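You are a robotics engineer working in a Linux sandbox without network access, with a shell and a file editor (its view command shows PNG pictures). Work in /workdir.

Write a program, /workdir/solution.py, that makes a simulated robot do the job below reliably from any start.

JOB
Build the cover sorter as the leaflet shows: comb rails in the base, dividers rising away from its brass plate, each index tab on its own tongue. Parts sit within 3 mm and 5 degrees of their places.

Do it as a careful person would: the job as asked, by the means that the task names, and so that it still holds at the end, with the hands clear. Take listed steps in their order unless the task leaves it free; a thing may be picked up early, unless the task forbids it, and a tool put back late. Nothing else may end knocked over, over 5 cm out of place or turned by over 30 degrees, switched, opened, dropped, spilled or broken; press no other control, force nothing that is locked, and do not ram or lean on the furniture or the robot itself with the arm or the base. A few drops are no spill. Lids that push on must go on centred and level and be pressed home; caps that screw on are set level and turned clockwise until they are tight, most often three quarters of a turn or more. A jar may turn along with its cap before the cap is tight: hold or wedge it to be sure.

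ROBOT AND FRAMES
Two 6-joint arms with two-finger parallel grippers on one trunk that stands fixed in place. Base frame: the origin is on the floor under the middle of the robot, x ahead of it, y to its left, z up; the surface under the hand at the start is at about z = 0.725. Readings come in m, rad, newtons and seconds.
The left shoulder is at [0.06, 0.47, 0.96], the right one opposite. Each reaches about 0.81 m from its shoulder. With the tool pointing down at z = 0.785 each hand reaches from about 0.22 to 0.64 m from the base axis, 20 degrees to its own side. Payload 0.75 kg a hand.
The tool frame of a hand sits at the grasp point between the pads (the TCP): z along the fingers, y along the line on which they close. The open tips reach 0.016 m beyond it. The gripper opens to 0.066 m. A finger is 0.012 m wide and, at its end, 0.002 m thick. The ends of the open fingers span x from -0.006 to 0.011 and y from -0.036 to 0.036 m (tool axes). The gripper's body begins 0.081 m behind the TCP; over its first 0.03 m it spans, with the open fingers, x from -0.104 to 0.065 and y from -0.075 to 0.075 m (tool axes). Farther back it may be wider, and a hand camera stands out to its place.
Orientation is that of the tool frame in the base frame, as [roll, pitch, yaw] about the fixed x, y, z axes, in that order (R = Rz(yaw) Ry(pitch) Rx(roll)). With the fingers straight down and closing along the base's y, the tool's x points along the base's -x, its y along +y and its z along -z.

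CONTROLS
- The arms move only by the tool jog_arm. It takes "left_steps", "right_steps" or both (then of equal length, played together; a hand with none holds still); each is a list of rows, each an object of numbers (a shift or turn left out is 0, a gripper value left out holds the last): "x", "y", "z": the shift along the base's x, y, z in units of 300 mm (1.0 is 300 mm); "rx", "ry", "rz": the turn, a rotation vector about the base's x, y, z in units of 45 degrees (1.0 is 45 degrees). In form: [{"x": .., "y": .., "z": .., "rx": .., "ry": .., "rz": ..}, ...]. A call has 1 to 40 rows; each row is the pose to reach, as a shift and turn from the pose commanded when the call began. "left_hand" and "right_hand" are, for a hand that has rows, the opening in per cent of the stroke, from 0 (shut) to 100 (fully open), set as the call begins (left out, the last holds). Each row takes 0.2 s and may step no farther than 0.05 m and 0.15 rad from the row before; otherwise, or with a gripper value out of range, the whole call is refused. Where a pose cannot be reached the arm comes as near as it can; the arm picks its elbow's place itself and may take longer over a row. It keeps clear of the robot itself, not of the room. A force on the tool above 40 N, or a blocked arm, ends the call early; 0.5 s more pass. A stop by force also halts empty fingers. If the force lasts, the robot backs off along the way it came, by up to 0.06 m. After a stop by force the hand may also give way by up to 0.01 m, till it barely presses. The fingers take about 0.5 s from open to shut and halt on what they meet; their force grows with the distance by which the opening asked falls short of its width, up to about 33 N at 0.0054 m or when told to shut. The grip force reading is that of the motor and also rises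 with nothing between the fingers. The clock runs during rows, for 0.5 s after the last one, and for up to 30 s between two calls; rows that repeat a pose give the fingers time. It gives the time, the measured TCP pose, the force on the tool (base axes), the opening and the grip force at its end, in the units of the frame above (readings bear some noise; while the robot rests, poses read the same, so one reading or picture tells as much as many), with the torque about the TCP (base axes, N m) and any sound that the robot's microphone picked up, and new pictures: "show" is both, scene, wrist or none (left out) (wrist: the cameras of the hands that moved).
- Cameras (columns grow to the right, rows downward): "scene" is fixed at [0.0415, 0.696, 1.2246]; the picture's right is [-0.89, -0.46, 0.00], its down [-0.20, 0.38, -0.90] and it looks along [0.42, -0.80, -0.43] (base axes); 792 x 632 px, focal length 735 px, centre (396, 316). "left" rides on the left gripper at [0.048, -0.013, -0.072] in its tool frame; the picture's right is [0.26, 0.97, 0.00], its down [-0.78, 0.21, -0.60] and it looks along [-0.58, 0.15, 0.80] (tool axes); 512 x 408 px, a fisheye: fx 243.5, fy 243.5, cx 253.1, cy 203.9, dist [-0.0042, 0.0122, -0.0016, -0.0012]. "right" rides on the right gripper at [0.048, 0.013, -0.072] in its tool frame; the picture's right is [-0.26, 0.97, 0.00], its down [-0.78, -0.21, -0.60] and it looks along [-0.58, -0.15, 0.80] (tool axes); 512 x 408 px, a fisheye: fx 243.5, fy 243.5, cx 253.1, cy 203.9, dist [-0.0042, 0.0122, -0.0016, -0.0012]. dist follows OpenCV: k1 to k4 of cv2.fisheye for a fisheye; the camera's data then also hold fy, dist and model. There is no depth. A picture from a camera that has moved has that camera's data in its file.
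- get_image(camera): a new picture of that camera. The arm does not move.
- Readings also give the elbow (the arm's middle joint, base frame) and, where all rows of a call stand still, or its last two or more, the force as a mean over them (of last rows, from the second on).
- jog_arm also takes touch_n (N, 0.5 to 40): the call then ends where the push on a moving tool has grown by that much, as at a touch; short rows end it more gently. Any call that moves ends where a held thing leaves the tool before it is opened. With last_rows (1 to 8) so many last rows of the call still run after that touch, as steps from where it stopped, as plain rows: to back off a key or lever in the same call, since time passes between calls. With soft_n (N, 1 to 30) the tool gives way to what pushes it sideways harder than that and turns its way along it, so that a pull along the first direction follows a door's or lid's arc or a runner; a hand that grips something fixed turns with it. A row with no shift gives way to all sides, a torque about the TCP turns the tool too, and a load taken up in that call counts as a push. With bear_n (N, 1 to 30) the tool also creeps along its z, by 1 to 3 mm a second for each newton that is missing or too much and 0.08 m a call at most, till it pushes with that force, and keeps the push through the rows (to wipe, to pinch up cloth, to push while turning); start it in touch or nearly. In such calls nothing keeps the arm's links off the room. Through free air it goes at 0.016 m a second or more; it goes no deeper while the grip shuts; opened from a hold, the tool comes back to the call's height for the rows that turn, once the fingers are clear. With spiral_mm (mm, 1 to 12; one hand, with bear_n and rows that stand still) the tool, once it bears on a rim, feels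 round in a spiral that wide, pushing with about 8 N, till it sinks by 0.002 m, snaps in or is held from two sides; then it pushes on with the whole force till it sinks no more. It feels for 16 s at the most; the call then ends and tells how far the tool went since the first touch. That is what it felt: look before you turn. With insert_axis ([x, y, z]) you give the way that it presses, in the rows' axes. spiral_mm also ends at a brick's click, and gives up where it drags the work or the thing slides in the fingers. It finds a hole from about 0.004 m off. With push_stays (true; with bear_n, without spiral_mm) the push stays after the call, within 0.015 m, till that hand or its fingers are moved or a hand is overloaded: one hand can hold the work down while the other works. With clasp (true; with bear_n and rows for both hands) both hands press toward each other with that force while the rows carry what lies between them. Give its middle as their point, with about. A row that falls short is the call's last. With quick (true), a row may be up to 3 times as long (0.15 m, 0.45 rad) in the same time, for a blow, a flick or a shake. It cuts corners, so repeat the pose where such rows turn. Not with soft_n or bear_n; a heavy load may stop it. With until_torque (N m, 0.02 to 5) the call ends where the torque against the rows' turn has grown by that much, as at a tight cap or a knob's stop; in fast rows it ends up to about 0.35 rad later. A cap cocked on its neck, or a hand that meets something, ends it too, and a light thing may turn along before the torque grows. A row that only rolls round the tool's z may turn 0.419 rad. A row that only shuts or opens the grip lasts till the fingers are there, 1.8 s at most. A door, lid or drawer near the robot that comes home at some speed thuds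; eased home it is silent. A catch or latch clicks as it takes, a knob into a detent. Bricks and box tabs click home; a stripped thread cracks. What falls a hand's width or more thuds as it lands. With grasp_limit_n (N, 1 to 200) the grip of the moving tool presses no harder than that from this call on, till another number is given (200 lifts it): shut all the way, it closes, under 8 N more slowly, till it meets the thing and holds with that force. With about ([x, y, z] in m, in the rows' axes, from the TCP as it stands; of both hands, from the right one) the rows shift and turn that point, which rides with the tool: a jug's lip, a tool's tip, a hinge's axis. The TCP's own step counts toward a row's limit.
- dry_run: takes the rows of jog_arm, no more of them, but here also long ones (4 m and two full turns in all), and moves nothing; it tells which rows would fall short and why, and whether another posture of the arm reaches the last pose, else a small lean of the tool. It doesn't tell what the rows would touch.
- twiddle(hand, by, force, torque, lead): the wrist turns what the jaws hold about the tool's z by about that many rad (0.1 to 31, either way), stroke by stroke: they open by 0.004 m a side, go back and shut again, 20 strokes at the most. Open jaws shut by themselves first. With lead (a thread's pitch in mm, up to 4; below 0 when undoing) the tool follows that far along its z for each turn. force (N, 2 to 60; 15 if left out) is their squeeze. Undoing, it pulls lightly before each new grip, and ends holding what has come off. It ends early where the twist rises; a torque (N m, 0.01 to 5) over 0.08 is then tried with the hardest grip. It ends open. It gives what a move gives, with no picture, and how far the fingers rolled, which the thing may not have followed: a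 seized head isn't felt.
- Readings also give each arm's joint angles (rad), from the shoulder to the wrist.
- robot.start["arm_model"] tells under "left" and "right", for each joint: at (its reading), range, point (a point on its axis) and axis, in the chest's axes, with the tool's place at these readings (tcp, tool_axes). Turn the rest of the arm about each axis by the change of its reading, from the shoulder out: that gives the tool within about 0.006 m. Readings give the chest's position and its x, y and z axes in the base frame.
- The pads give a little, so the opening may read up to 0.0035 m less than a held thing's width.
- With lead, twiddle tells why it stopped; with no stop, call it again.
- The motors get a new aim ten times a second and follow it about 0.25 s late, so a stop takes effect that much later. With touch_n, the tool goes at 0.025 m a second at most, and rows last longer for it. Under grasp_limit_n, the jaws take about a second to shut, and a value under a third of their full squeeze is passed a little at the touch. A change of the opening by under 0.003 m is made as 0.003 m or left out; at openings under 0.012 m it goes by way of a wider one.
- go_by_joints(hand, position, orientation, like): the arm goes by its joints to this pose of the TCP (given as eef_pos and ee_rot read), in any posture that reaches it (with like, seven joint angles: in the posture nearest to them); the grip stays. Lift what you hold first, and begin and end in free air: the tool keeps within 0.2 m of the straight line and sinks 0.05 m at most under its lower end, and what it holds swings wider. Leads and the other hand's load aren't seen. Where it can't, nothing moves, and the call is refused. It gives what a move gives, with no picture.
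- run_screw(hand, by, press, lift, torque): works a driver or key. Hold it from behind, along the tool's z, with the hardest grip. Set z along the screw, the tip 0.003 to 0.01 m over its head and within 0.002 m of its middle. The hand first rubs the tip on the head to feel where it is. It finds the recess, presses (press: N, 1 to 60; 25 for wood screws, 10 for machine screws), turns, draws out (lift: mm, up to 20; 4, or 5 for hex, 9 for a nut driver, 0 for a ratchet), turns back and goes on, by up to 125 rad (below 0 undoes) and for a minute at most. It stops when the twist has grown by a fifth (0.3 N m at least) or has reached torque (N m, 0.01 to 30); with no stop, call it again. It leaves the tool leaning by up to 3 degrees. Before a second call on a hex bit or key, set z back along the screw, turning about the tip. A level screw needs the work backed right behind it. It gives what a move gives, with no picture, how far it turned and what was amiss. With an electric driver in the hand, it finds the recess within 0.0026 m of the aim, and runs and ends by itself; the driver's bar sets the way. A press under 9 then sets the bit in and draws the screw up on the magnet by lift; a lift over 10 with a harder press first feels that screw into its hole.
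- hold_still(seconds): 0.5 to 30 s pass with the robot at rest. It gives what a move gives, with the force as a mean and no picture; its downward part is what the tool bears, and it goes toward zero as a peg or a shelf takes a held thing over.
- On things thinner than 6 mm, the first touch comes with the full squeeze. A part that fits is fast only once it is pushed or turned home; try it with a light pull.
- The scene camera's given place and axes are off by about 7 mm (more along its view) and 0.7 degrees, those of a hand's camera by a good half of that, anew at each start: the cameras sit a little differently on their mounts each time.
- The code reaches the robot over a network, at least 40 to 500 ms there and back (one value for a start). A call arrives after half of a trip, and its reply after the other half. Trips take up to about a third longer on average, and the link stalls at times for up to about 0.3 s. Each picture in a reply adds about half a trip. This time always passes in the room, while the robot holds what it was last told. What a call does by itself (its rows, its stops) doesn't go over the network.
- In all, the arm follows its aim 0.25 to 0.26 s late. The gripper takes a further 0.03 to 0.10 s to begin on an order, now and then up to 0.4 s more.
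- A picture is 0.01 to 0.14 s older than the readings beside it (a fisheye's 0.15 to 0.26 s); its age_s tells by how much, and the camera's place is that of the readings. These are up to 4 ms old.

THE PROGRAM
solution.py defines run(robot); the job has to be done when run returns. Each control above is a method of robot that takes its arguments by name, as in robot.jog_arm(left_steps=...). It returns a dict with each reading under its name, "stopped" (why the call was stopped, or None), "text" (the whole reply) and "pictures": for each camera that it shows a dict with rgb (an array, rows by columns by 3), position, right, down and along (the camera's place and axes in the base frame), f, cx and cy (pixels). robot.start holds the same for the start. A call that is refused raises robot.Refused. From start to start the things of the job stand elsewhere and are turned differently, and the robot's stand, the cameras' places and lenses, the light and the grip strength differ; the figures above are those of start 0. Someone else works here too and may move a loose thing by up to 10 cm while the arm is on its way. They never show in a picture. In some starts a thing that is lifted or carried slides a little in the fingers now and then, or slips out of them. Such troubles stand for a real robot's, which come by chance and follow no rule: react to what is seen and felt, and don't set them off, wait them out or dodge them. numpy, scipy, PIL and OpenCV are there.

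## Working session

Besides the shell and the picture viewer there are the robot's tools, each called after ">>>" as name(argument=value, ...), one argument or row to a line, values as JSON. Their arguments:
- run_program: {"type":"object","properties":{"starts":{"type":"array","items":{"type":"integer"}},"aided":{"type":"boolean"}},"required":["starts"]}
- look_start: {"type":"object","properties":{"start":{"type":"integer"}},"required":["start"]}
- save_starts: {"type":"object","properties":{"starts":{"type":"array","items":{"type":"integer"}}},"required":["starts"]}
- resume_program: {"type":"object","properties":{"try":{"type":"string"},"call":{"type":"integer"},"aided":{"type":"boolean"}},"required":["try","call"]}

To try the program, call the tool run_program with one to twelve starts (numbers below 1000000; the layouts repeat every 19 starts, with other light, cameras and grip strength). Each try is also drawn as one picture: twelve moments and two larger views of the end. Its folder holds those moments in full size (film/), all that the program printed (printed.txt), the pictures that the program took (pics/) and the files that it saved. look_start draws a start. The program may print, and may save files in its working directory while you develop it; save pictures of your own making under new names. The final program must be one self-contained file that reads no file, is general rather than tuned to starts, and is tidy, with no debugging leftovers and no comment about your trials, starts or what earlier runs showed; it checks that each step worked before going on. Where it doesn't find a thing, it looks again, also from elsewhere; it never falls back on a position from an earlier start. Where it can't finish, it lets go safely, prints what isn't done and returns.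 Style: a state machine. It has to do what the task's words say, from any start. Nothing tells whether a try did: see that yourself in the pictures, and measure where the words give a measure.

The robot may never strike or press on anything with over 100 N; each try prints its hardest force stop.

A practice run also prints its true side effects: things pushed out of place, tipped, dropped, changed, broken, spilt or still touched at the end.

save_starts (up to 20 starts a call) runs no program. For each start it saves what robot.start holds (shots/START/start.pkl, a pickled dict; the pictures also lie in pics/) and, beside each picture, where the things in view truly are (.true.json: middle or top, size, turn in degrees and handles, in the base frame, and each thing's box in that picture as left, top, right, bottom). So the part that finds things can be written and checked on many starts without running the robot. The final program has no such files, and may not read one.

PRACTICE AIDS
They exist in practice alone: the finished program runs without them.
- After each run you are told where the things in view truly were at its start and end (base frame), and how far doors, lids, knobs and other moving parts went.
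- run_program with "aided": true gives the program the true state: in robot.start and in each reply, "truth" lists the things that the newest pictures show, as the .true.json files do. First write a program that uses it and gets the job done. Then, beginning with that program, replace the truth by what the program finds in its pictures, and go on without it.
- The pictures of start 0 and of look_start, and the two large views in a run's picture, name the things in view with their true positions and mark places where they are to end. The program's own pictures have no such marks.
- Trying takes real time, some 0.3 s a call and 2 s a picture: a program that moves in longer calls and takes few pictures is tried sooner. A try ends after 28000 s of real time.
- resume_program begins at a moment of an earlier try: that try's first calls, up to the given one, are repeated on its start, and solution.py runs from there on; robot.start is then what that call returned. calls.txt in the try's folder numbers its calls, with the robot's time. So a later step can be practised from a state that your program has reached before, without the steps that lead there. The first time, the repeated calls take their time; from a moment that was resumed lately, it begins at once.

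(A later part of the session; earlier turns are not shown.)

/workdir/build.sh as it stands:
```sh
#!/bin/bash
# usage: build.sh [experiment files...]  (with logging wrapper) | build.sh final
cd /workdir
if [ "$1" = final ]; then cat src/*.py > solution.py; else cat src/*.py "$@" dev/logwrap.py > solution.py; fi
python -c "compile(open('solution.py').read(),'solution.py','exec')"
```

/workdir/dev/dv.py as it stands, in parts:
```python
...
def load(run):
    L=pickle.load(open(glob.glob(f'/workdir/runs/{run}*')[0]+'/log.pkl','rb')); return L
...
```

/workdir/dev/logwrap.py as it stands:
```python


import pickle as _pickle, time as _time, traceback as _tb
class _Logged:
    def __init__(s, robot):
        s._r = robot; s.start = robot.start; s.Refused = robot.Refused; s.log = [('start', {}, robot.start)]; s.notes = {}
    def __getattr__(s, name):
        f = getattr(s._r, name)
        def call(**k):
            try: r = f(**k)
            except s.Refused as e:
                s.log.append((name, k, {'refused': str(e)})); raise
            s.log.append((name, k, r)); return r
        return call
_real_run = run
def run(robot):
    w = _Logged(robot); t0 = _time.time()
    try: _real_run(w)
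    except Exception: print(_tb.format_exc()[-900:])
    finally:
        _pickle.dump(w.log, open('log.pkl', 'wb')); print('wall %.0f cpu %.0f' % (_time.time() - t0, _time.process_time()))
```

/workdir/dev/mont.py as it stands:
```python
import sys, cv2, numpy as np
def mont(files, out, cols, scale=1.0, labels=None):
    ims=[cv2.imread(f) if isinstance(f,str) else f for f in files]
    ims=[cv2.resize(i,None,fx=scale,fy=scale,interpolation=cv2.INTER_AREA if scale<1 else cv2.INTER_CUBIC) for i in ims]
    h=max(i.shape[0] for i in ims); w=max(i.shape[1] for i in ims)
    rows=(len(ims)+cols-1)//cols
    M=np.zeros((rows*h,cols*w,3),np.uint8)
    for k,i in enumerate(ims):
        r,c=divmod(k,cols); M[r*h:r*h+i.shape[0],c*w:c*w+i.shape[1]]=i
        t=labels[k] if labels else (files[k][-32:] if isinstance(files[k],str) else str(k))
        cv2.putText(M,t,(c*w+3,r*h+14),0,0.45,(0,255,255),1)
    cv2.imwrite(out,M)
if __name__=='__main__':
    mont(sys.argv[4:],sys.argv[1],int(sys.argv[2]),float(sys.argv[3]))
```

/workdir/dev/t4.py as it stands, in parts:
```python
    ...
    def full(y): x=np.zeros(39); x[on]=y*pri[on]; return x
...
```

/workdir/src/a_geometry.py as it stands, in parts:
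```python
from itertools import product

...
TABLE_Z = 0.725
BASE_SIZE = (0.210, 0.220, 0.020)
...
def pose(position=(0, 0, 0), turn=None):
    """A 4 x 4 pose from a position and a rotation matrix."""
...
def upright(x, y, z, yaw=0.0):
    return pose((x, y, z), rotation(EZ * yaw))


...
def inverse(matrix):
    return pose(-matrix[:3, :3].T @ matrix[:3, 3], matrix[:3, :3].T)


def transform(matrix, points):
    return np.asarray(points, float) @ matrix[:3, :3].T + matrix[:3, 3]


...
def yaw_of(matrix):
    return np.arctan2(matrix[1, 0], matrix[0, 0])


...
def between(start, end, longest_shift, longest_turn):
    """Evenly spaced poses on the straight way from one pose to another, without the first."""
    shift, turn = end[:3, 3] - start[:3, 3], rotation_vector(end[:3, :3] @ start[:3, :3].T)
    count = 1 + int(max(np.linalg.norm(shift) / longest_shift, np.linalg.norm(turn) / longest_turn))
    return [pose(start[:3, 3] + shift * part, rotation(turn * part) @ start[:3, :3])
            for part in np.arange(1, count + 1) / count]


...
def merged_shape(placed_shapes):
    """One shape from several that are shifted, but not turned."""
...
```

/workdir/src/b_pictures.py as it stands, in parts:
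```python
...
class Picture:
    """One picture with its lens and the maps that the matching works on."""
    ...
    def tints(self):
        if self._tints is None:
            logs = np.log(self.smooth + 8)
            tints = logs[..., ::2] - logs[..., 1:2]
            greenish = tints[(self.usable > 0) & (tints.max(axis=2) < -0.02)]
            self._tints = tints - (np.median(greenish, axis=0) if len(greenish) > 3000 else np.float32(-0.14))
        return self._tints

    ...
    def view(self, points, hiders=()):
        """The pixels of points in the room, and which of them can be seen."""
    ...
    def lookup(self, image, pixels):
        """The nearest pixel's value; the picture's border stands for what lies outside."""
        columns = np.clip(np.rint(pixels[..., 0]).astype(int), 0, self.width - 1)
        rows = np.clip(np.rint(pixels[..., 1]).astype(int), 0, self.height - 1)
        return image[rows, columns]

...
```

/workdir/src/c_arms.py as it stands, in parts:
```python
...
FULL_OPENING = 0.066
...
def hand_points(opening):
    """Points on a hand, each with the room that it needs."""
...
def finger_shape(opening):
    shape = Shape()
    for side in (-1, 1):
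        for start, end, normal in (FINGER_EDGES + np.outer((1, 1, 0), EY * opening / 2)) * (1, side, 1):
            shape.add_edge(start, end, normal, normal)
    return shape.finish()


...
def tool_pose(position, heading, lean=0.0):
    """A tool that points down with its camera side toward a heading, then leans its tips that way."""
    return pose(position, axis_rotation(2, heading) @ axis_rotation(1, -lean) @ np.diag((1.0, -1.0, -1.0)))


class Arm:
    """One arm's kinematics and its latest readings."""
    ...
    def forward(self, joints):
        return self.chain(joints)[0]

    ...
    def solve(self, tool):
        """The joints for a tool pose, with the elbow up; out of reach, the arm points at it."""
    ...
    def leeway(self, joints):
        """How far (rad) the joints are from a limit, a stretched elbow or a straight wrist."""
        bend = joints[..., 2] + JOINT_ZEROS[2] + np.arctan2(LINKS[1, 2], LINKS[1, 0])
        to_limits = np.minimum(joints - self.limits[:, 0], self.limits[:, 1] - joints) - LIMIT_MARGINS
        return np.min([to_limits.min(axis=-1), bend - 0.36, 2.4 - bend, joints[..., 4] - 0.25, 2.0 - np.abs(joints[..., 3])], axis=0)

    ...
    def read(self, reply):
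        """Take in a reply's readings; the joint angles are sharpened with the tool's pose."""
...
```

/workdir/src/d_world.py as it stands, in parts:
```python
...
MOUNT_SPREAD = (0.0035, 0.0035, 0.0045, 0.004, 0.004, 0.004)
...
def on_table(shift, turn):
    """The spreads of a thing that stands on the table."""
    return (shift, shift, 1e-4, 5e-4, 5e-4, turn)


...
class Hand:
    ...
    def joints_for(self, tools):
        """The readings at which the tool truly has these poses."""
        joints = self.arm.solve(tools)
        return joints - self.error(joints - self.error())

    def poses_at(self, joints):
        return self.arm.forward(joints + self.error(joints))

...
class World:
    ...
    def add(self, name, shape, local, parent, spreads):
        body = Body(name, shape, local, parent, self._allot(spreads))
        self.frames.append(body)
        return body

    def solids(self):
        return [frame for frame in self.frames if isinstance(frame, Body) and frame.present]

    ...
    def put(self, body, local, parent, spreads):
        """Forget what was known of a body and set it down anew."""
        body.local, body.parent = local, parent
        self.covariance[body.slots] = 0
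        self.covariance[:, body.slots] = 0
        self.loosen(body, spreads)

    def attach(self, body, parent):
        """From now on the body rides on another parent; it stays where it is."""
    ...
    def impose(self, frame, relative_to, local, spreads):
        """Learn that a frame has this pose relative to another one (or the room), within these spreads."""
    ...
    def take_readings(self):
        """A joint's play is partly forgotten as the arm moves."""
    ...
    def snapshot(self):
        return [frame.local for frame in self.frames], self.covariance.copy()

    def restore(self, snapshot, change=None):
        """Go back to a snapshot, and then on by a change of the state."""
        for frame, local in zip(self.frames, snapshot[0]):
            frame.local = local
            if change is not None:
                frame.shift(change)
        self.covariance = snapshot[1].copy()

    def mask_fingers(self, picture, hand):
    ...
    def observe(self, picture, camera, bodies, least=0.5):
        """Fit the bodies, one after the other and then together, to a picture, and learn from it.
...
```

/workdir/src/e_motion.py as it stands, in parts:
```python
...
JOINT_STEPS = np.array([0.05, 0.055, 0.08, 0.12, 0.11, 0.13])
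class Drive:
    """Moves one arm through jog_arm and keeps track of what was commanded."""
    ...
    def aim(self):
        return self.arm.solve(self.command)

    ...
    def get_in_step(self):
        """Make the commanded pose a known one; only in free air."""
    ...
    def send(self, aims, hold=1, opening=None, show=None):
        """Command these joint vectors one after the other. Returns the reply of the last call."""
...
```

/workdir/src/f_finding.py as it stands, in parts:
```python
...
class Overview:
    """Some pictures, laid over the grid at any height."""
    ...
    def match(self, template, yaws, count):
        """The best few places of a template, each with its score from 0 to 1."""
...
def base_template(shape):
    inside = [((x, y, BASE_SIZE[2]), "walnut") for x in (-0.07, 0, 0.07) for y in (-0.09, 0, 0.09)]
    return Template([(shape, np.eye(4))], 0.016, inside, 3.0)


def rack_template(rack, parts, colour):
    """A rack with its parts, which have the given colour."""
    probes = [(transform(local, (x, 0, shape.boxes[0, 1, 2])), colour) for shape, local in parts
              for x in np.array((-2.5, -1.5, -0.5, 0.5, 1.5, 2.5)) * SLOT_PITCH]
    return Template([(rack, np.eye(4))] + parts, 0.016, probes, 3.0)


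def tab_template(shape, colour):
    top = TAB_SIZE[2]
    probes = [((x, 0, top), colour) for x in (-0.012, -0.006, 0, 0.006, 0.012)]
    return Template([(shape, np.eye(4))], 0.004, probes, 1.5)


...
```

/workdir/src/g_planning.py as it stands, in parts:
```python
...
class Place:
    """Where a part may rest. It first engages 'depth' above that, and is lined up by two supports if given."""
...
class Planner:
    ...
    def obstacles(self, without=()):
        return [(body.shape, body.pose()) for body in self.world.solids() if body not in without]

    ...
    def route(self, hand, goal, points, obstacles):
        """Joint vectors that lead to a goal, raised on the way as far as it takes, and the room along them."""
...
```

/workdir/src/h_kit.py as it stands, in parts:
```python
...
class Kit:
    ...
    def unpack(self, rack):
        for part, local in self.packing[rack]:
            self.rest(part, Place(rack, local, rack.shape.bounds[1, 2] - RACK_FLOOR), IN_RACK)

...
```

View /workdir/start0/pics/000_scene.png

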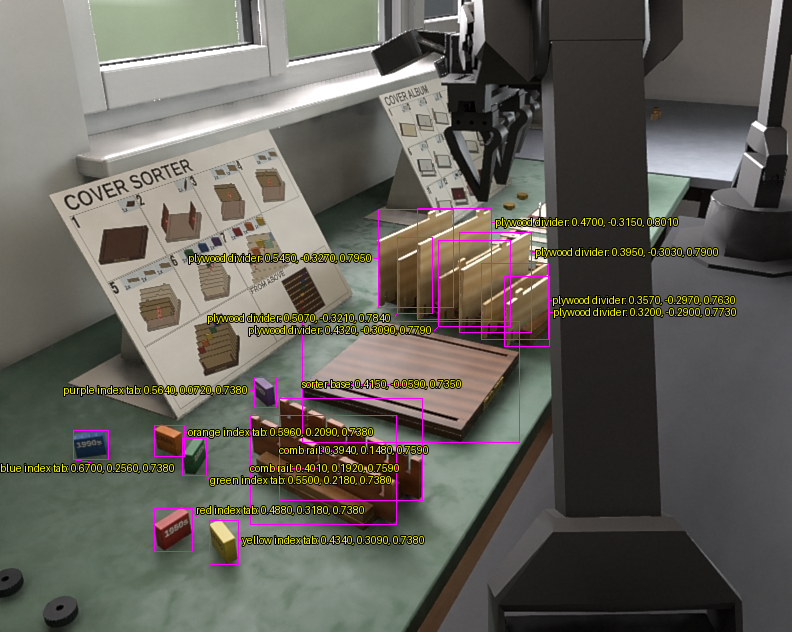

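```bash
cd /workdir && cat dev/e5.py && cat dev/t8.py | head -60 && python - <<'E'
import json,pickle
t=json.load(open('shots/0/pics/000_scene.true.json'))
print(t.keys()); print(t['things'][0]); print(t['things'][3])
L=pickle.load(open('runs/008_start1/log.pkl','rb'))
print([(n,list(r.get('pictures',{}))) for n,k,r in L])
print(L[4][2].keys()); print(L[4][2]['text']); print(L[4][2].get('truth'))
E
```

```text
def run(robot):
    arms={h:Arm(h,robot.start) for h in('left','right')}
    def listen(r):
        for a in arms.values(): a.read(r)
    D={h:Drive(robot,a,listen) for h,a in arms.items()}
    rec=[]
    def go(h,p,hd,lean,op=None,show='wrist'):
        a=arms[h]; q=a.solve(tool_pose(p,np.radians(hd),np.radians(lean))); q0=a.joints
        n=int(max(abs(q-q0)/[.07,.08,.12,.14,.14,.14]))+2; u=np.arange(1,n+1)/n
        r=D[h].follow(q0+(q-q0)*u[:,None],hold=2,opening=op,show=show)
        rec.append((h,q0,q,D[h].aim(),a.joints,D[h].in_step))
        if not D[h].in_step: print(h,p,r['stopped'],r['text'][:150]); D[h].get_in_step()
    for d in D.values(): d.get_in_step()
    go('right',(.36,-.40,1.02),180,-10)
    go('left',(.34,.05,1.02),180,-10)
    go('left',(.26,.10,.98),180,0)
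    go('left',(.34,.16,1.0),-90,10)
    go('left',(.45,.22,1.0),-90,10,.03)
    go('left',(.44,.30,1.0),180,-20,.066)
    go('left',(.36,.30,1.0),-20,10,.01)
    go('left',(.30,.36,1.0),180,0,.066)
    go('right',(.36,-.22,1.05),180,-10)
    go('right',(.42,-.22,1.05),90,10,.03)
    go('right',(.40,-.10,1.0),90,20,.01)
    go('right',(.26,-.10,.98),180,0,.066)
    go('right',(.44,-.30,1.05),45,10)
    import pickle; pickle.dump(rec,open('rec.pkl','wb'))
exec(open('/workdir/dev/dv.py').read())
K=pickle.load(open('dev/k008.pkl','rb')); S={}
mk=lambda n,s,M:Body(n,s,M,None,None)
rng=np.random.default_rng(0)
for seed in K:
    L=pickle.load(open(f'runs/008_start{seed}/log.pkl','rb')); k=K[seed]
    arms,w,B=truth_world(L[0][2],seed)
    for i,c,Tc,op in k['keep'][2:]:
        pic=Picture(L[i][2]['pictures'][c]); arms[c].opening=op; w.mask_fingers(pic,w.hands[c])
        lg=np.log(pic.smooth+8); ch=np.dstack([lg[...,0]-lg[...,1],lg[...,2]-lg[...,1],lg[...,1]])
        def vis(P,skip=None):
            U=pic.project(transform(inverse(Tc),P)); ok=pic.lookup(pic.usable,U)>0
            for n,b in B.items():
                if n==skip: continue
                I=inverse(k['B'][n]); ok&=~b.shape.hides(transform(I,Tc[:3,3]),transform(I,P))
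            return pic.lookup(ch,U)[ok&(np.linalg.norm(P-Tc[:3,3],axis=1)<.5)]
        T=vis(np.c_[rng.uniform(.3,.58,600),rng.uniform(-.45,.42,600),np.full(600,TABLE_Z)])
        if len(T)<30: continue
        t=np.median(T,0); S.setdefault('tableabs',[]).append(t[None]); S.setdefault('table',[]).append(T[:10]-t)
        for n in TAB_COLOURS[1:]: S.setdefault(n,[]).append(vis(transform(k['B'][n],[(-.008,0,.02),(.008,0,.02),(0,0,.012)]),n)-t)
        S.setdefault('base',[]).append(vis(transform(k['B']['base'],np.c_[rng.uniform(-.07,.07,(3,2)),np.full(3,.02)]),'base')-t)
        S.setdefault('rail',[]).append(vis(transform(k['B']['rail0'],[(.014,0,.04),(-.07,0,.04)]),'rail0')-t)
        S.setdefault('div',[]).append(vis(transform(k['B']['d6'],[(.014,0,.1),(-.07,0,.1)]),'d6')-t)
        if transform(inverse(k['B']['base']),Tc[:3,3])[1]<-.16: S.setdefault('brass',[]).append(vis(transform(k['B']['base'],[(-.02,-.111,.01),(.02,-.111,.01)]),'base')-t)
im=np.full((800,1000,3),255,np.uint8)
C=dict(red=(0,0,255),orange=(0,140,255),yellow=(0,220,220),green=(0,200,0),blue=(255,0,0),purple=(200,0,200),table=(90,110,60),base=(0,0,0),rail=(60,60,130),div=(170,190,200),brass=(255,255,0))
for n,v in S.items():
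    v=np.concatenate(v); print(n,len(v),np.percentile(v,[5,50,95],axis=0).T.round(2).tolist())
    if n in C:
        for a,b,_ in v: cv2.circle(im,(int(400+a*350),int(350-b*280)),1,C[n],-1)
cv2.line(im,(400,0),(400,800),(0,0,0));cv2.line(im,(0,350),(1000,350),(0,0,0))
cv2.imwrite('dev/m1.png',im)
dict_keys(['time_s', 'things'])
{'name': 'sorter base', 'centre': [0.415, -0.059, 0.735], 'size': [0.21, 0.22, 0.02], 'yaw': -89.0, 'tilt': 0, 'foot_top_z': [0.725, 0.745], 'box': [302, 321, 519, 442]}
{'name': 'plywood divider', 'centre': [0.357, -0.297, 0.763], 'size': [0.204, 0.005, 0.056], 'yaw': -99.0, 'tilt': 0, 'foot_top_z': [0.735, 0.791], 'box': [481, 263, 548, 339]}
[('start', ['scene', 'right', 'left']), ('go_by_joints', []), ('go_by_joints', []), ('jog_arm', ['right']), ('jog_arm', ['left']), ('jog_arm', ['left']), ('jog_arm', ['left']), ('jog_arm', ['left']), ('jog_arm', ['left']), ('jog_arm', []), ('jog_arm', ['left']), ('jog_arm', []), ('jog_arm', ['left']), ('jog_arm', ['right']), ('jog_arm', ['right']), ('jog_arm', ['right']), ('jog_arm', ['right']), ('jog_arm', ['right'])]
dict_keys(['stopped', 'text', 'clock', 'left_eef_pos', 'left_ee_rot', 'left_wrist_force', 'left_mean force', 'left_torque', 'left_grip_width', 'left_grip_force', 'left_joint angles', 'left_elbow', 'right_eef_pos', 'right_ee_rot', 'right_wrist_force', 'right_mean force', 'right_torque', 'right_grip_width', 'right_grip_force', 'right_joint angles', 'right_elbow', "left joints allow a turn about the tool's z of", 'chest position', 'chest axes', 'truth', 'pictures'])
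clock: 6.5
left_eef_pos: [0.3393, 0.051, 1.0234]
left_ee_rot: [-3.136, 0.173, -3.138]
left_wrist_force: [2.8, -2.4, -0.6]
left_mean force: [2.29, -3.94, 0.94]
left_torque: [0.03, 0.08, -0.01]
left_grip_width: 0.0661
left_grip_force: 0.2
left_joint angles: [1.042, 0.454, 0.0, 1.063, -0.147, 1.534, 1.042]
left_elbow: [0.1529, 0.31, 1.2041]
right_eef_pos: [0.3602, -0.3996, 1.0194]
right_ee_rot: [-3.14, 0.176, -3.14]
right_wrist_force: [2.5, 1.3, 1.0]
right_mean force: [2.59, 0.89, 0.78]
right_torque: [0.02, 0.06, 0.03]
right_grip_width: 0.0661
right_grip_force: 0.0
right_joint angles: [0.26, -0.267, 0.0, 2.002, -0.049, 1.237, 0.269]
right_elbow: [0.0389, -0.4761, 1.265]
left joints allow a turn about the tool's z of: [4.014, -1.92]
chest position: [-0.0002, -0.0, 0.9601]
chest axes: [[1.0, 0.0, 0.0], [0.0, 1.0, 0.0], [0.0, 0.0, 1.0]]
[{'name': 'sorter base', 'centre': [0.375, -0.044, 0.735], 'size': [0.21, 0.22, 0.02], 'yaw': -65.0, 'tilt': 0, 'foot_top_z': [0.725, 0.745]}, {'name': 'comb rail', 'centre': [0.384, 0.197, 0.759], 'size': [0.196, 0.006, 0.048], 'yaw': 7.0, 'tilt': 0, 'foot_top_z': [0.735, 0.783]}, {'name': 'comb rail', 'centre': [0.39, 0.153, 0.759], 'size': [0.196, 0.006, 0.048], 'yaw': 7.0, 'tilt': 0, 'foot_top_z': [0.735, 0.783]}, {'name': 'plywood divider', 'centre': [0.329, -0.314, 0.763], 'size': [0.204, 0.005, 0.056], 'yaw': -90.0, 'tilt': 0, 'foot_top_z': [0.735, 0.791]}, {'name': 'plywood divider', 'centre': [0.291, -0.314, 0.773], 'size': [0.204, 0.005, 0.077], 'yaw': -90.0, 'tilt': 0, 'foot_top_z': [0.735, 0.812]}, {'name': 'red index tab', 'centre': [0.366, 0.268, 0.738], 'size': [0.032, 0.012, 0.026], 'yaw': 54.0, 'tilt': 0, 'foot_top_z': [0.725, 0.751]}, {'name': 'plywood divider', 'centre': [0.405, -0.314, 0.779], 'size': [0.204, 0.005, 0.088],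 'yaw': -90.0, 'tilt': 0, 'foot_top_z': [0.735, 0.823]}, {'name': 'orange index tab', 'centre': [0.375, 0.444, 0.738], 'size': [0.032, 0.012, 0.026], 'yaw': 128.0, 'tilt': 0, 'foot_top_z': [0.725, 0.751]}, {'name': 'plywood divider', 'centre': [0.481, -0.314, 0.784], 'size': [0.204, 0.005, 0.099], 'yaw': -90.0, 'tilt': 0, 'foot_top_z': [0.735, 0.834]}, {'name': 'yellow index tab', 'centre': [0.524, 0.169, 0.738], 'size': [0.032, 0.012, 0.026], 'yaw': 28.0, 'tilt': 0, 'foot_top_z': [0.725, 0.751]}, {'name': 'plywood divider', 'centre': [0.367, -0.314, 0.79], 'size': [0.204, 0.005, 0.11], 'yaw': -90.0, 'tilt': 0, 'foot_top_z': [0.735, 0.845]}, {'name': 'green index tab', 'centre': [0.545, 0.113, 0.738], 'size': [0.032, 0.012, 0.026], 'yaw': -93.0, 'tilt': 0, 'foot_top_z': [0.725, 0.751]}, {'name': 'plywood divider', 'centre': [0.519, -0.314, 0.795], 'size': [0.204, 0.005, 0.121], 'yaw': -90.0, 'tilt': 0, 'foot_top_z': [0.735, 0.856]}, {'name': 'blue index tab', 'centre': [0.271, 0.308, 0.738], 'size': [0.032, 0.012, 0.026], 'yaw': 131.0, 'tilt': 0, 'foot_top_z': [0.725, 0.751]}, {'name': 'plywood divider', 'centre': [0.443, -0.314, 0.801], 'size': [0.204, 0.005, 0.132], 'yaw': -90.0, 'tilt': 0, 'foot_top_z': [0.735, 0.867]}, {'name': 'purple index tab', 'centre': [0.294, 0.411, 0.738], 'size': [0.032, 0.012, 0.026], 'yaw': -77.0, 'tilt': 0, 'foot_top_z': [0.725, 0.751]}]
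```

```bash
cd /workdir && export OMP_NUM_THREADS=1 && (timeout 550 python dev/p2.py x 0 1 2 3 4 5 6 7 8 9 > /tmp/p2a.txt 2>&1 & timeout 550 python dev/p2.py x 10 11 12 13 14 15 16 17 18 > /tmp/p2b.txt 2>&1; wait); cat /tmp/p2a.txt /tmp/p2b.txt
```

```text
0 edge 0.24 [ 0.415 -0.059] -89 -> [0.37  0.013] -100 (0s) purple 1.1 draw 0.7 right
   L0.1 L0.1 R0.1 R1.0 R1.0 R1.4 R0.8 R0.8 R0.8 L0.2 L1.4 L2.0 L0.0 L0.2 L0.4  11s
1 edge 0.19 [ 0.375 -0.044] -65 -> [ 0.375 -0.044] -65 (0s) draw 0.0 left
   L1.7s>R0.1 L0.1 R0.2 R1.0 R0.8 R0.8 R0.8 R0.8 R0.8 L0.7 L1.3 L1.8 L0.0 L0.0 L0.6  15s
2 edge 0.24 [0.453 0.043] -92 -> [0.363 0.067] -92 (0s) blue 0.1 draw 0.0 left
   L0.1 L0.1 R0.2 R1.6 R1.9 R1.5 R0.9 R0.8 R0.8 L0.0 L0.1 L0.6 L0.9 L0.0 L0.4  10s
3 edge 0.29 [0.476 0.064] 85 -> [0.416 0.052] 85 (0s) draw 0.0 left
   L0.1 L0.1 R0.1 R2.4s>L0.8 R1.1 R2.4 R1.7 R4.2 R2.2 L0.5 L0.0 L0.0 L0.8 L0.2 L0.4  18s
4 edge 0.24 [ 0.464 -0.046] -97 -> [ 0.389 -0.046] -108 (0s) draw 0.0 right
   L0.7 L0.1 R0.1 R0.8 R0.8 R0.9 R0.9 R0.9 R0.8 L1.3 L2.8s>R0.0 L1.6s>R0.0 L0.0 L0.0 L0.6  19s
5 edge 0.29 [ 0.527 -0.008] -76 -> [0.407 0.028] -87 (0s) red 0.1 draw 0.2 left
   L0.6 L0.1 R0.3 R1.9 R1.9 R1.5 R0.8 R0.8 R0.8 L0.4 L0.9 L2.9s>R0.4 L0.0 L0.0 L0.4  15s
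6 edge 0.24 [ 0.402 -0.04 ] -90 -> [ 0.402 -0.04 ] -90 (0s) draw 0.0 left
   L1.8s>R0.2 L0.1 R0.1 R0.8 R0.8 R0.9 R0.8 R0.8 R0.8 L0.7 L1.6s>R0.0 L1.6s>R0.0 L0.0 L0.0 L0.4  21s
7 edge 0.24 [ 0.481 -0.005] -84 -> [0.361 0.031] -90 (0s) green 0.1 draw 0.0 left
   L0.1 L0.1 R0.1 R1.1 R1.1 R1.5 R0.8 R0.8 R0.8 L0.0 L0.4 L1.1 L0.0 L0.0 L0.6  9s
8 edge 0.19 [0.427 0.004] -91 -> [0.322 0.076] -91 (0s) purple 0.1 draw 0.0 left
   L0.1 L0.1 R0.1 R1.3 R1.3 R1.5 R0.8 R0.8 R0.9 L0.1 L0.0 L0.2 L0.0 L0.3 L0.4  13s
9 edge 0.24 [0.483 0.033] -103 -> [0.363 0.093] -97 (1s) yellow 0.1 draw 0.0 left
   L0.1 L0.1 R0.2 R1.9 R1.9 R1.7 R1.1 R1.1 R1.1 L1.5 L0.1 L0.4 L0.0 L0.0 L0.4  11s
10 edge 0.19 [ 0.422 -0.071] -3 -> [ 0.302 -0.071] -3 (0s) draw 0.4 right
   L0.1 L0.1 R0.1 R0.8 R0.8 R0.8 R0.8 R0.8 R0.8 L0.5 L0.1 L0.1 L1.3 L0.6 L0.6  14s
11 edge 0.24 [ 0.505 -0.04 ] 170 -> [ 0.355 -0.016] 176 (0s) draw 0.1 right
   L0.1 L0.1 R0.1 R0.8 R0.8 R0.8 R0.8 R1.0 R1.8 L0.2 L0.5 L0.7 L0.1 L0.3 L0.4  13s
12 edge 0.24 [0.419 0.008] -108 -> [0.374 0.08 ] -97 (0s) purple 0.1 draw 0.0 left
   L0.1 L0.1 R0.2 R1.9 R1.9 R1.7 R1.1 R1.0 R1.0 L0.0 L0.6 L0.6 L0.0 L0.1 L0.4  11s
13 edge 0.24 [ 0.458 -0.057] -88 -> [0.368 0.003] -94 (0s) purple 0.1 draw 0.3 left
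   L0.4 L0.1 R0.1 R1.0 R1.0 R1.2 R0.8 R0.9 R0.8 L0.2 L0.9 L2.2 L1.4 L0.7 L0.4  11s
14 edge 0.24 [ 0.381 -0.093] -86 -> [ 0.381 -0.093] -86 (0s) draw 0.0 left
   L1.7s>R0.1 L0.1 R0.1 R0.8 R0.8 R0.8 R0.8 R1.0 R0.8 L1.3 L1.5s>R0.0 L1.5s>R0.0 L0.1 L0.2 L0.7  23s
15 edge 0.24 [ 0.494 -0.064] -88 -> [ 0.374 -0.028] -99 (0s) draw 1.9 left
   L0.9 L0.1 R0.1 R0.8 R0.8 R0.9 R0.8 R0.8 R0.8 L0.5 L1.9 L1.6s>R0.0 L0.0 L0.0 L0.4  16s
16 edge 0.24 [ 0.374 -0.041] -174 -> [ 0.374 -0.041] -174 (0s) yellow 2.3 yellow 0.3 draw 0.0 right
   L0.1 L0.1 R0.1 R0.8 R0.8 R0.8 R0.8 R0.8 R0.9 L0.9 L1.0 L1.2 L0.2 L0.3 L0.7  15s
17 edge 0.24 [ 0.5  -0.06] -2 -> [ 0.35  -0.012] -2 (1s) red 0.1 draw 0.0 right
   L0.1 L0.1 R0.3 R1.1 R0.8 R0.8 R0.8 R0.8 R0.8 L0.2 L0.0 L0.0 L0.1 L0.6 L0.4  10s
18 edge 0.29 [ 0.466 -0.052] -89 -> [ 0.421 -0.004] -100 (0s) purple 0.1 draw 0.2 left
   L0.6 L0.1 R0.1 R1.1 R1.1 R1.5 R0.8 R0.8 R0.8 L1.7 L1.9 L1.7s>R0.2 L0.0 L0.0 L4.0  12s
```

```bash
cd /workdir && cat > src/i_station.py <<'E'


# --------------------------------------------------------------------------------------
# The robot: its hands move, look, take and let go, and the world keeps up with them
# --------------------------------------------------------------------------------------
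PARKED = {"left": tool_pose((0.29, 0.38, 1.03), np.pi), "right": tool_pose((0.33, -0.39, 1.05), np.pi)}
FINGER_SPREAD = (0.0002, 0.0002, 0.0002, 0.001, 0.001, 0.001)
SEEING_RANGE = 0.5


class Trouble(Exception):
    """A step did not work out."""


class Shot:
    """A hand's picture, with the readings at which it was taken."""

    def __init__(self, hand, data):
        self.hand, self.joints, self.picture = hand, hand.arm.joints, Picture(data)

    def placed(self):
        """The picture, with its camera where it is now thought to have been."""
        self.picture.eye = self.hand.poses_at(self.joints) @ self.hand.camera.local
        return self.picture


class Station:
    def __init__(self, robot):
        self.robot = robot
        self.world = World({name: Arm(name, robot.start) for name in PARKED})
        self.planner = Planner(self.world)
        self.hands = list(self.world.hands.values())
        self.reply = robot.start
        for hand in self.hands:
            mount = inverse(hand.arm.forward(hand.joints)) @ Picture(robot.start["pictures"][hand.name]).given_pose
            hand.camera = self.world.add("camera", None, mount, hand, MOUNT_SPREAD)
            hand.fingers = self.world.add("fingers", None, np.eye(4), hand, FINGER_SPREAD)
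            hand.drive = Drive(robot, hand.arm, self.listen)

    def listen(self, reply):
        self.reply = reply
        for hand in self.hands:
            hand.arm.read(reply)
        self.world.take_readings()

    def held_by(self, hand):
        return [body for body in self.world.solids() if body.parent is hand]

    def follow(self, hand, path, **options):
        if not hand.drive.in_step:
            hand.drive.get_in_step()
        reply = hand.drive.follow(path, **options)
        if not hand.drive.in_step:
            raise Trouble(f"the {hand.name} arm was stopped ({reply['stopped'] or 'out of reach'})")

    def guide(self, hand, tool, step=0.008, **options):
        """Move the tool along a straight line."""
        self.follow(hand, hand.joints_for(np.array(between(hand.pose(), tool, step, 0.05))), **options)

    def travel(self, hand, tool, **options):
        """Move the tool, and what it holds, over everything that is in the way."""
        held = self.held_by(hand)
        points = [hand_points(max(hand.arm.opening, options.get("opening", 0)))]
        for body in held:
            outline = transform(body.local, body.shape.points[body.shape.strides >= 0.004])
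            points.append(np.c_[outline, np.full(len(outline), 0.002)])
        corners, room = self.planner.route(hand, hand.joints_for(tool), np.concatenate(points), self.planner.obstacles(held))
        if room < -AMPLE:
            raise Trouble(f"the {hand.name} hand has no free way")
        path = [hand.arm.joints]
        for corner in corners:
            start = path[-1]
            shares = np.linspace(0, 1, 3 + int(1.3 * np.abs((corner - start) / JOINT_STEPS).max()))[1:]
            path += [start + (corner - start) * share * share * (3 - 2 * share) for share in shares]
        self.follow(hand, path[1:], **options)

    def park(self, hand):
        if np.linalg.norm(hand.pose()[:3, 3] - PARKED[hand.name][:3, 3]) > 0.04:
            self.travel(hand, PARKED[hand.name])

    def make_way_for(self, hand):
        for other in self.hands:
            if other is not hand:
                self.park(other)

    def shoot(self, hand):
        """Take a picture at rest; the empty fingers in it tell how the camera sits."""
        if not hand.drive.in_step:
            hand.drive.get_in_step()
        data = hand.drive.send([hand.drive.aim()], hold=0, show="wrist").get("pictures", {}).get(hand.name)
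        shot = Shot(hand, data or self.robot.get_image(camera=hand.name)["pictures"][hand.name])
        if not self.held_by(hand):
            hand.fingers.shape = finger_shape(hand.arm.opening)
            self.world.observe(shot.picture, hand.camera, [hand.fingers])
        self.world.mask_fingers(shot.picture, hand)
        return shot

    def study(self, shot, bodies, least=0.5):
        """Learn from a shot, new or old, where some bodies are."""
        arm = shot.hand.arm
        now, arm.joints = arm.joints, shot.joints
        self.world.take_readings()
        report = self.world.observe(shot.picture, shot.hand.camera, bodies, least)
        arm.joints = now
        self.world.take_readings()
        return report

    def nearby(self, shot):
        eye = shot.placed().eye[:3, 3]
        return [body for body in self.world.solids() if np.linalg.norm(body.pose()[:3, 3] - eye) < SEEING_RANGE]
E
cat > src/j_scout.py <<'E'


# --------------------------------------------------------------------------------------
# Scouting: pictures from above, and the kit found in them
# --------------------------------------------------------------------------------------
# Where each hand looks from: x, y, z, and the heading and lean of the tool in degrees.
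LOOKOUTS = {
    "left": ((0.34, 0.06, 1.04, 180, -8), (0.27, 0.12, 1.02, 180, 5), (0.42, 0.16, 1.03, 180, -20),
             (0.48, 0.32, 1.03, 180, -20), (0.38, 0.36, 1.03, 180, -5)),
    "right": ((0.36, -0.10, 1.06, 180, -8), (0.38, -0.26, 1.08, 180, -8), (0.42, -0.26, 1.08, 90, 0)),
}
GOOD_FIT = 0.62
BRASS_HALF_WIDTH = 0.03


class Scout:
    def __init__(self, station, kit):
        self.station, self.world, self.kit = station, station.world, kit
        self.shots = []
        self.rounds = 0

    def survey(self):
        """Take new pictures of the table, each round from somewhat other places."""
        self.shots = []
        for hand in self.station.hands:
            self.station.make_way_for(hand)
            for *place, heading, lean in LOOKOUTS[hand.name]:
                x, y, turn = self.world.random.uniform(-1, 1, 3) * min(self.rounds, 1)
                tool = tool_pose(place + 0.03 * np.array((x, y, 0)), np.radians(heading + 25 * turn), np.radians(lean))
                if hand.arm.leeway(hand.arm.solve(tool)) > 0:
                    self.station.travel(hand, tool, opening=FULL_OPENING)
                    self.shots.append(self.station.shoot(hand))
        self.rounds += 1

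    def _best_shots(self, body, count):
        """The shots that show the most of a body's edges."""
        def shown(shot):
            picture = shot.placed()
            pixels, seen = picture.view(transform(body.pose(), body.shape.points[::8]))
            return seen.sum() / np.linalg.norm(body.pose()[:3, 3] - picture.eye[:3, 3])

        return sorted(self.shots, key=shown, reverse=True)[:count]

    def _fit(self, body, shots):
        """The share of a body's edges that these shots bear out."""
        shares, counts = np.array([self.station.study(shot, [body], 0.4)[body] for shot in shots]).T
        return shares @ counts / (counts.sum() + 12)

    def _settle(self, body, trials):
        """Keep the best of some trials, each of which sets a body down and returns how well it fits."""
        before, best = self.world.snapshot(), (GOOD_FIT, None)
        body.present = True
        for trial in trials:
            best = max(best, (trial(), self.world.snapshot()), key=lambda outcome: outcome[0])
            self.world.restore(before)
        body.present = best[1] is not None
        self.world.restore(best[1] or before)
        return body.present

    def _try_at(self, body, place, spreads):
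        self.world.put(body, place, None, spreads)
        return self._fit(body, self._best_shots(body, 3))

    def _try_base_in(self, shot, place):
        """The place is trusted as the camera saw it, wherever that camera truly was."""
        base = self.kit.base
        with self.station.back_at(shot):
            self.world.put(base, inverse(shot.picture.eye) @ place, shot.hand.camera, (0.012, 0.012, 0.04, 0.1, 0.1, 0.06))
            self.world.attach(base, None)
        self.world.impose(base, None, upright(*base.pose()[:2, 3], TABLE_Z, yaw_of(base.pose())), on_table(1, 1))
        return self._fit(base, [shot] + [other for other in self._best_shots(base, 3) if other is not shot][:2])

    def find_base(self):
        base, template, found = self.kit.base, base_template(self.kit.base.shape), []
        for shot in self.shots:
            matches = Overview([shot.placed()]).match(template, np.arange(0, np.pi, 0.05), 2)
            found += [(score, shot, place) for score, place in matches]
        found.sort(key=lambda match: -match[0])
        if not self._settle(base, [partial(self._try_base_in, shot, place) for _, shot, place in found[:5]]):
            return False
        for shot in self._best_shots(base, len(self.shots)):
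            self.station.study(shot, [base])
        return True

    def _yellowness(self, shots, side):
        """How much yellower the middle of the base's front or back is than its flanks, and how well that is seen."""
        along = np.linspace(-0.09, 0.09, 61)
        middle, flanks = np.abs(along) < BRASS_HALF_WIDTH - 0.006, np.abs(along) > BRASS_HALF_WIDTH + 0.012
        face = np.array([(x, side * (BASE_SIZE[1] / 2 + 0.001), z) for z in (0.008, 0.012) for x in along])
        total = weight = 0.0
        for shot in shots:
            picture = shot.placed()
            pixels, seen = picture.view(transform(self.kit.base.pose(), face), self.world.solids())
            height = np.linalg.norm(np.subtract(*pixels.reshape(2, -1, 2)), axis=1).mean()
            yellow = picture.lookup(picture.tints(), pixels) @ (-0.5, -1)
            on_plate, beside = seen & np.tile(middle, 2), seen & np.tile(flanks, 2)
            if on_plate.sum() > 10 and beside.sum() > 10 and height > 0.5:
                total += height ** 2 * (np.median(yellow[on_plate]) - np.median(yellow[beside]))
                weight += height ** 2
        return total / max(weight, 1e-9), np.sqrt(weight)

    def find_rack(self, rack, colour):
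        """A rack is fitted with all that it holds, as one piece."""
        parts = [(part.body.shape, local) for part, local in self.kit.packing[rack]]
        overview = Overview([shot.placed() for shot in self.shots], self.world.solids())
        matches = overview.match(rack_template(rack.shape, parts, colour), np.arange(0, 2 * np.pi, 0.05), 8)
        bare, rack.shape = rack.shape, merged_shape([(rack.shape, np.eye(4))] + parts)
        found = self._settle(rack, [partial(self._try_at, rack, place, on_table(0.005, 0.04)) for _, place in matches])
        rack.shape = bare
        if found:
            self.kit.unpack(rack)
        return found

    def find_tab(self, tab):
        overview = Overview([shot.placed() for shot in self.shots], [body for body in self.world.solids() if body is not tab.body])
        matches = overview.match(tab_template(tab.body.shape, tab.colour), np.arange(0, np.pi, 0.15), 3)
        found = self._settle(tab.body, [partial(self._try_at, tab.body, place, on_table(0.003, 0.15))
                                        for score, place in matches if score > 0.3])
        if found:
            tab.place = Place(None, tab.body.pose())
        return found
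E
python - <<'E'
import re
p='/workdir/src/i_station.py'; s=open(p).read()
old=s[s.index("    def study("):s.index("    def nearby(")]
new='''    @contextmanager
    def back_at(self, shot):
        """For a while, the world's arm stands as it did for a shot."""
        arm = shot.hand.arm
        now, arm.joints = arm.joints, shot.joints
        self.world.take_readings()
        yield
        arm.joints = now
        self.world.take_readings()

    def study(self, shot, bodies, least=0.5):
        """Learn from a shot, new or old, where some bodies are."""
        with self.back_at(shot):
            return self.world.observe(shot.picture, shot.hand.camera, bodies, least)

'''
open(p,'w').write(s.replace(old,new))
p='/workdir/src/a_geometry.py'; s=open(p).read()
open(p,'w').write(s.replace("from itertools import product","from contextlib import contextmanager\nfrom functools import partial\nfrom itertools import product"))
E
cat > dev/e7.py <<'E'


def run(robot):
    st=Station(robot); kit=Kit(st.world); sc=Scout(st,kit)
    sc.survey(); print(st.reply['clock'], len(sc.shots))
E
./build.sh dev/e7.py && python -c "
exec(open('/workdir/dev/dv.py').read())
s=pickle.load(open('shots/0/start.pkl','rb'))
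for h in LOOKOUTS:
    a=Arm(h,s)
    print([round(float(a.leeway(a.solve(tool_pose(l[:3],np.radians(l[3]),np.radians(l[4]))))),2) for l in LOOKOUTS[h]], a.leeway(a.solve(PARKED[h])))
"
```

```text
[0.46, 0.6, 0.85, 0.88, 0.77] 0.5548939337606709
[0.52, 0.62, 0.44] 0.6193984500508909
```

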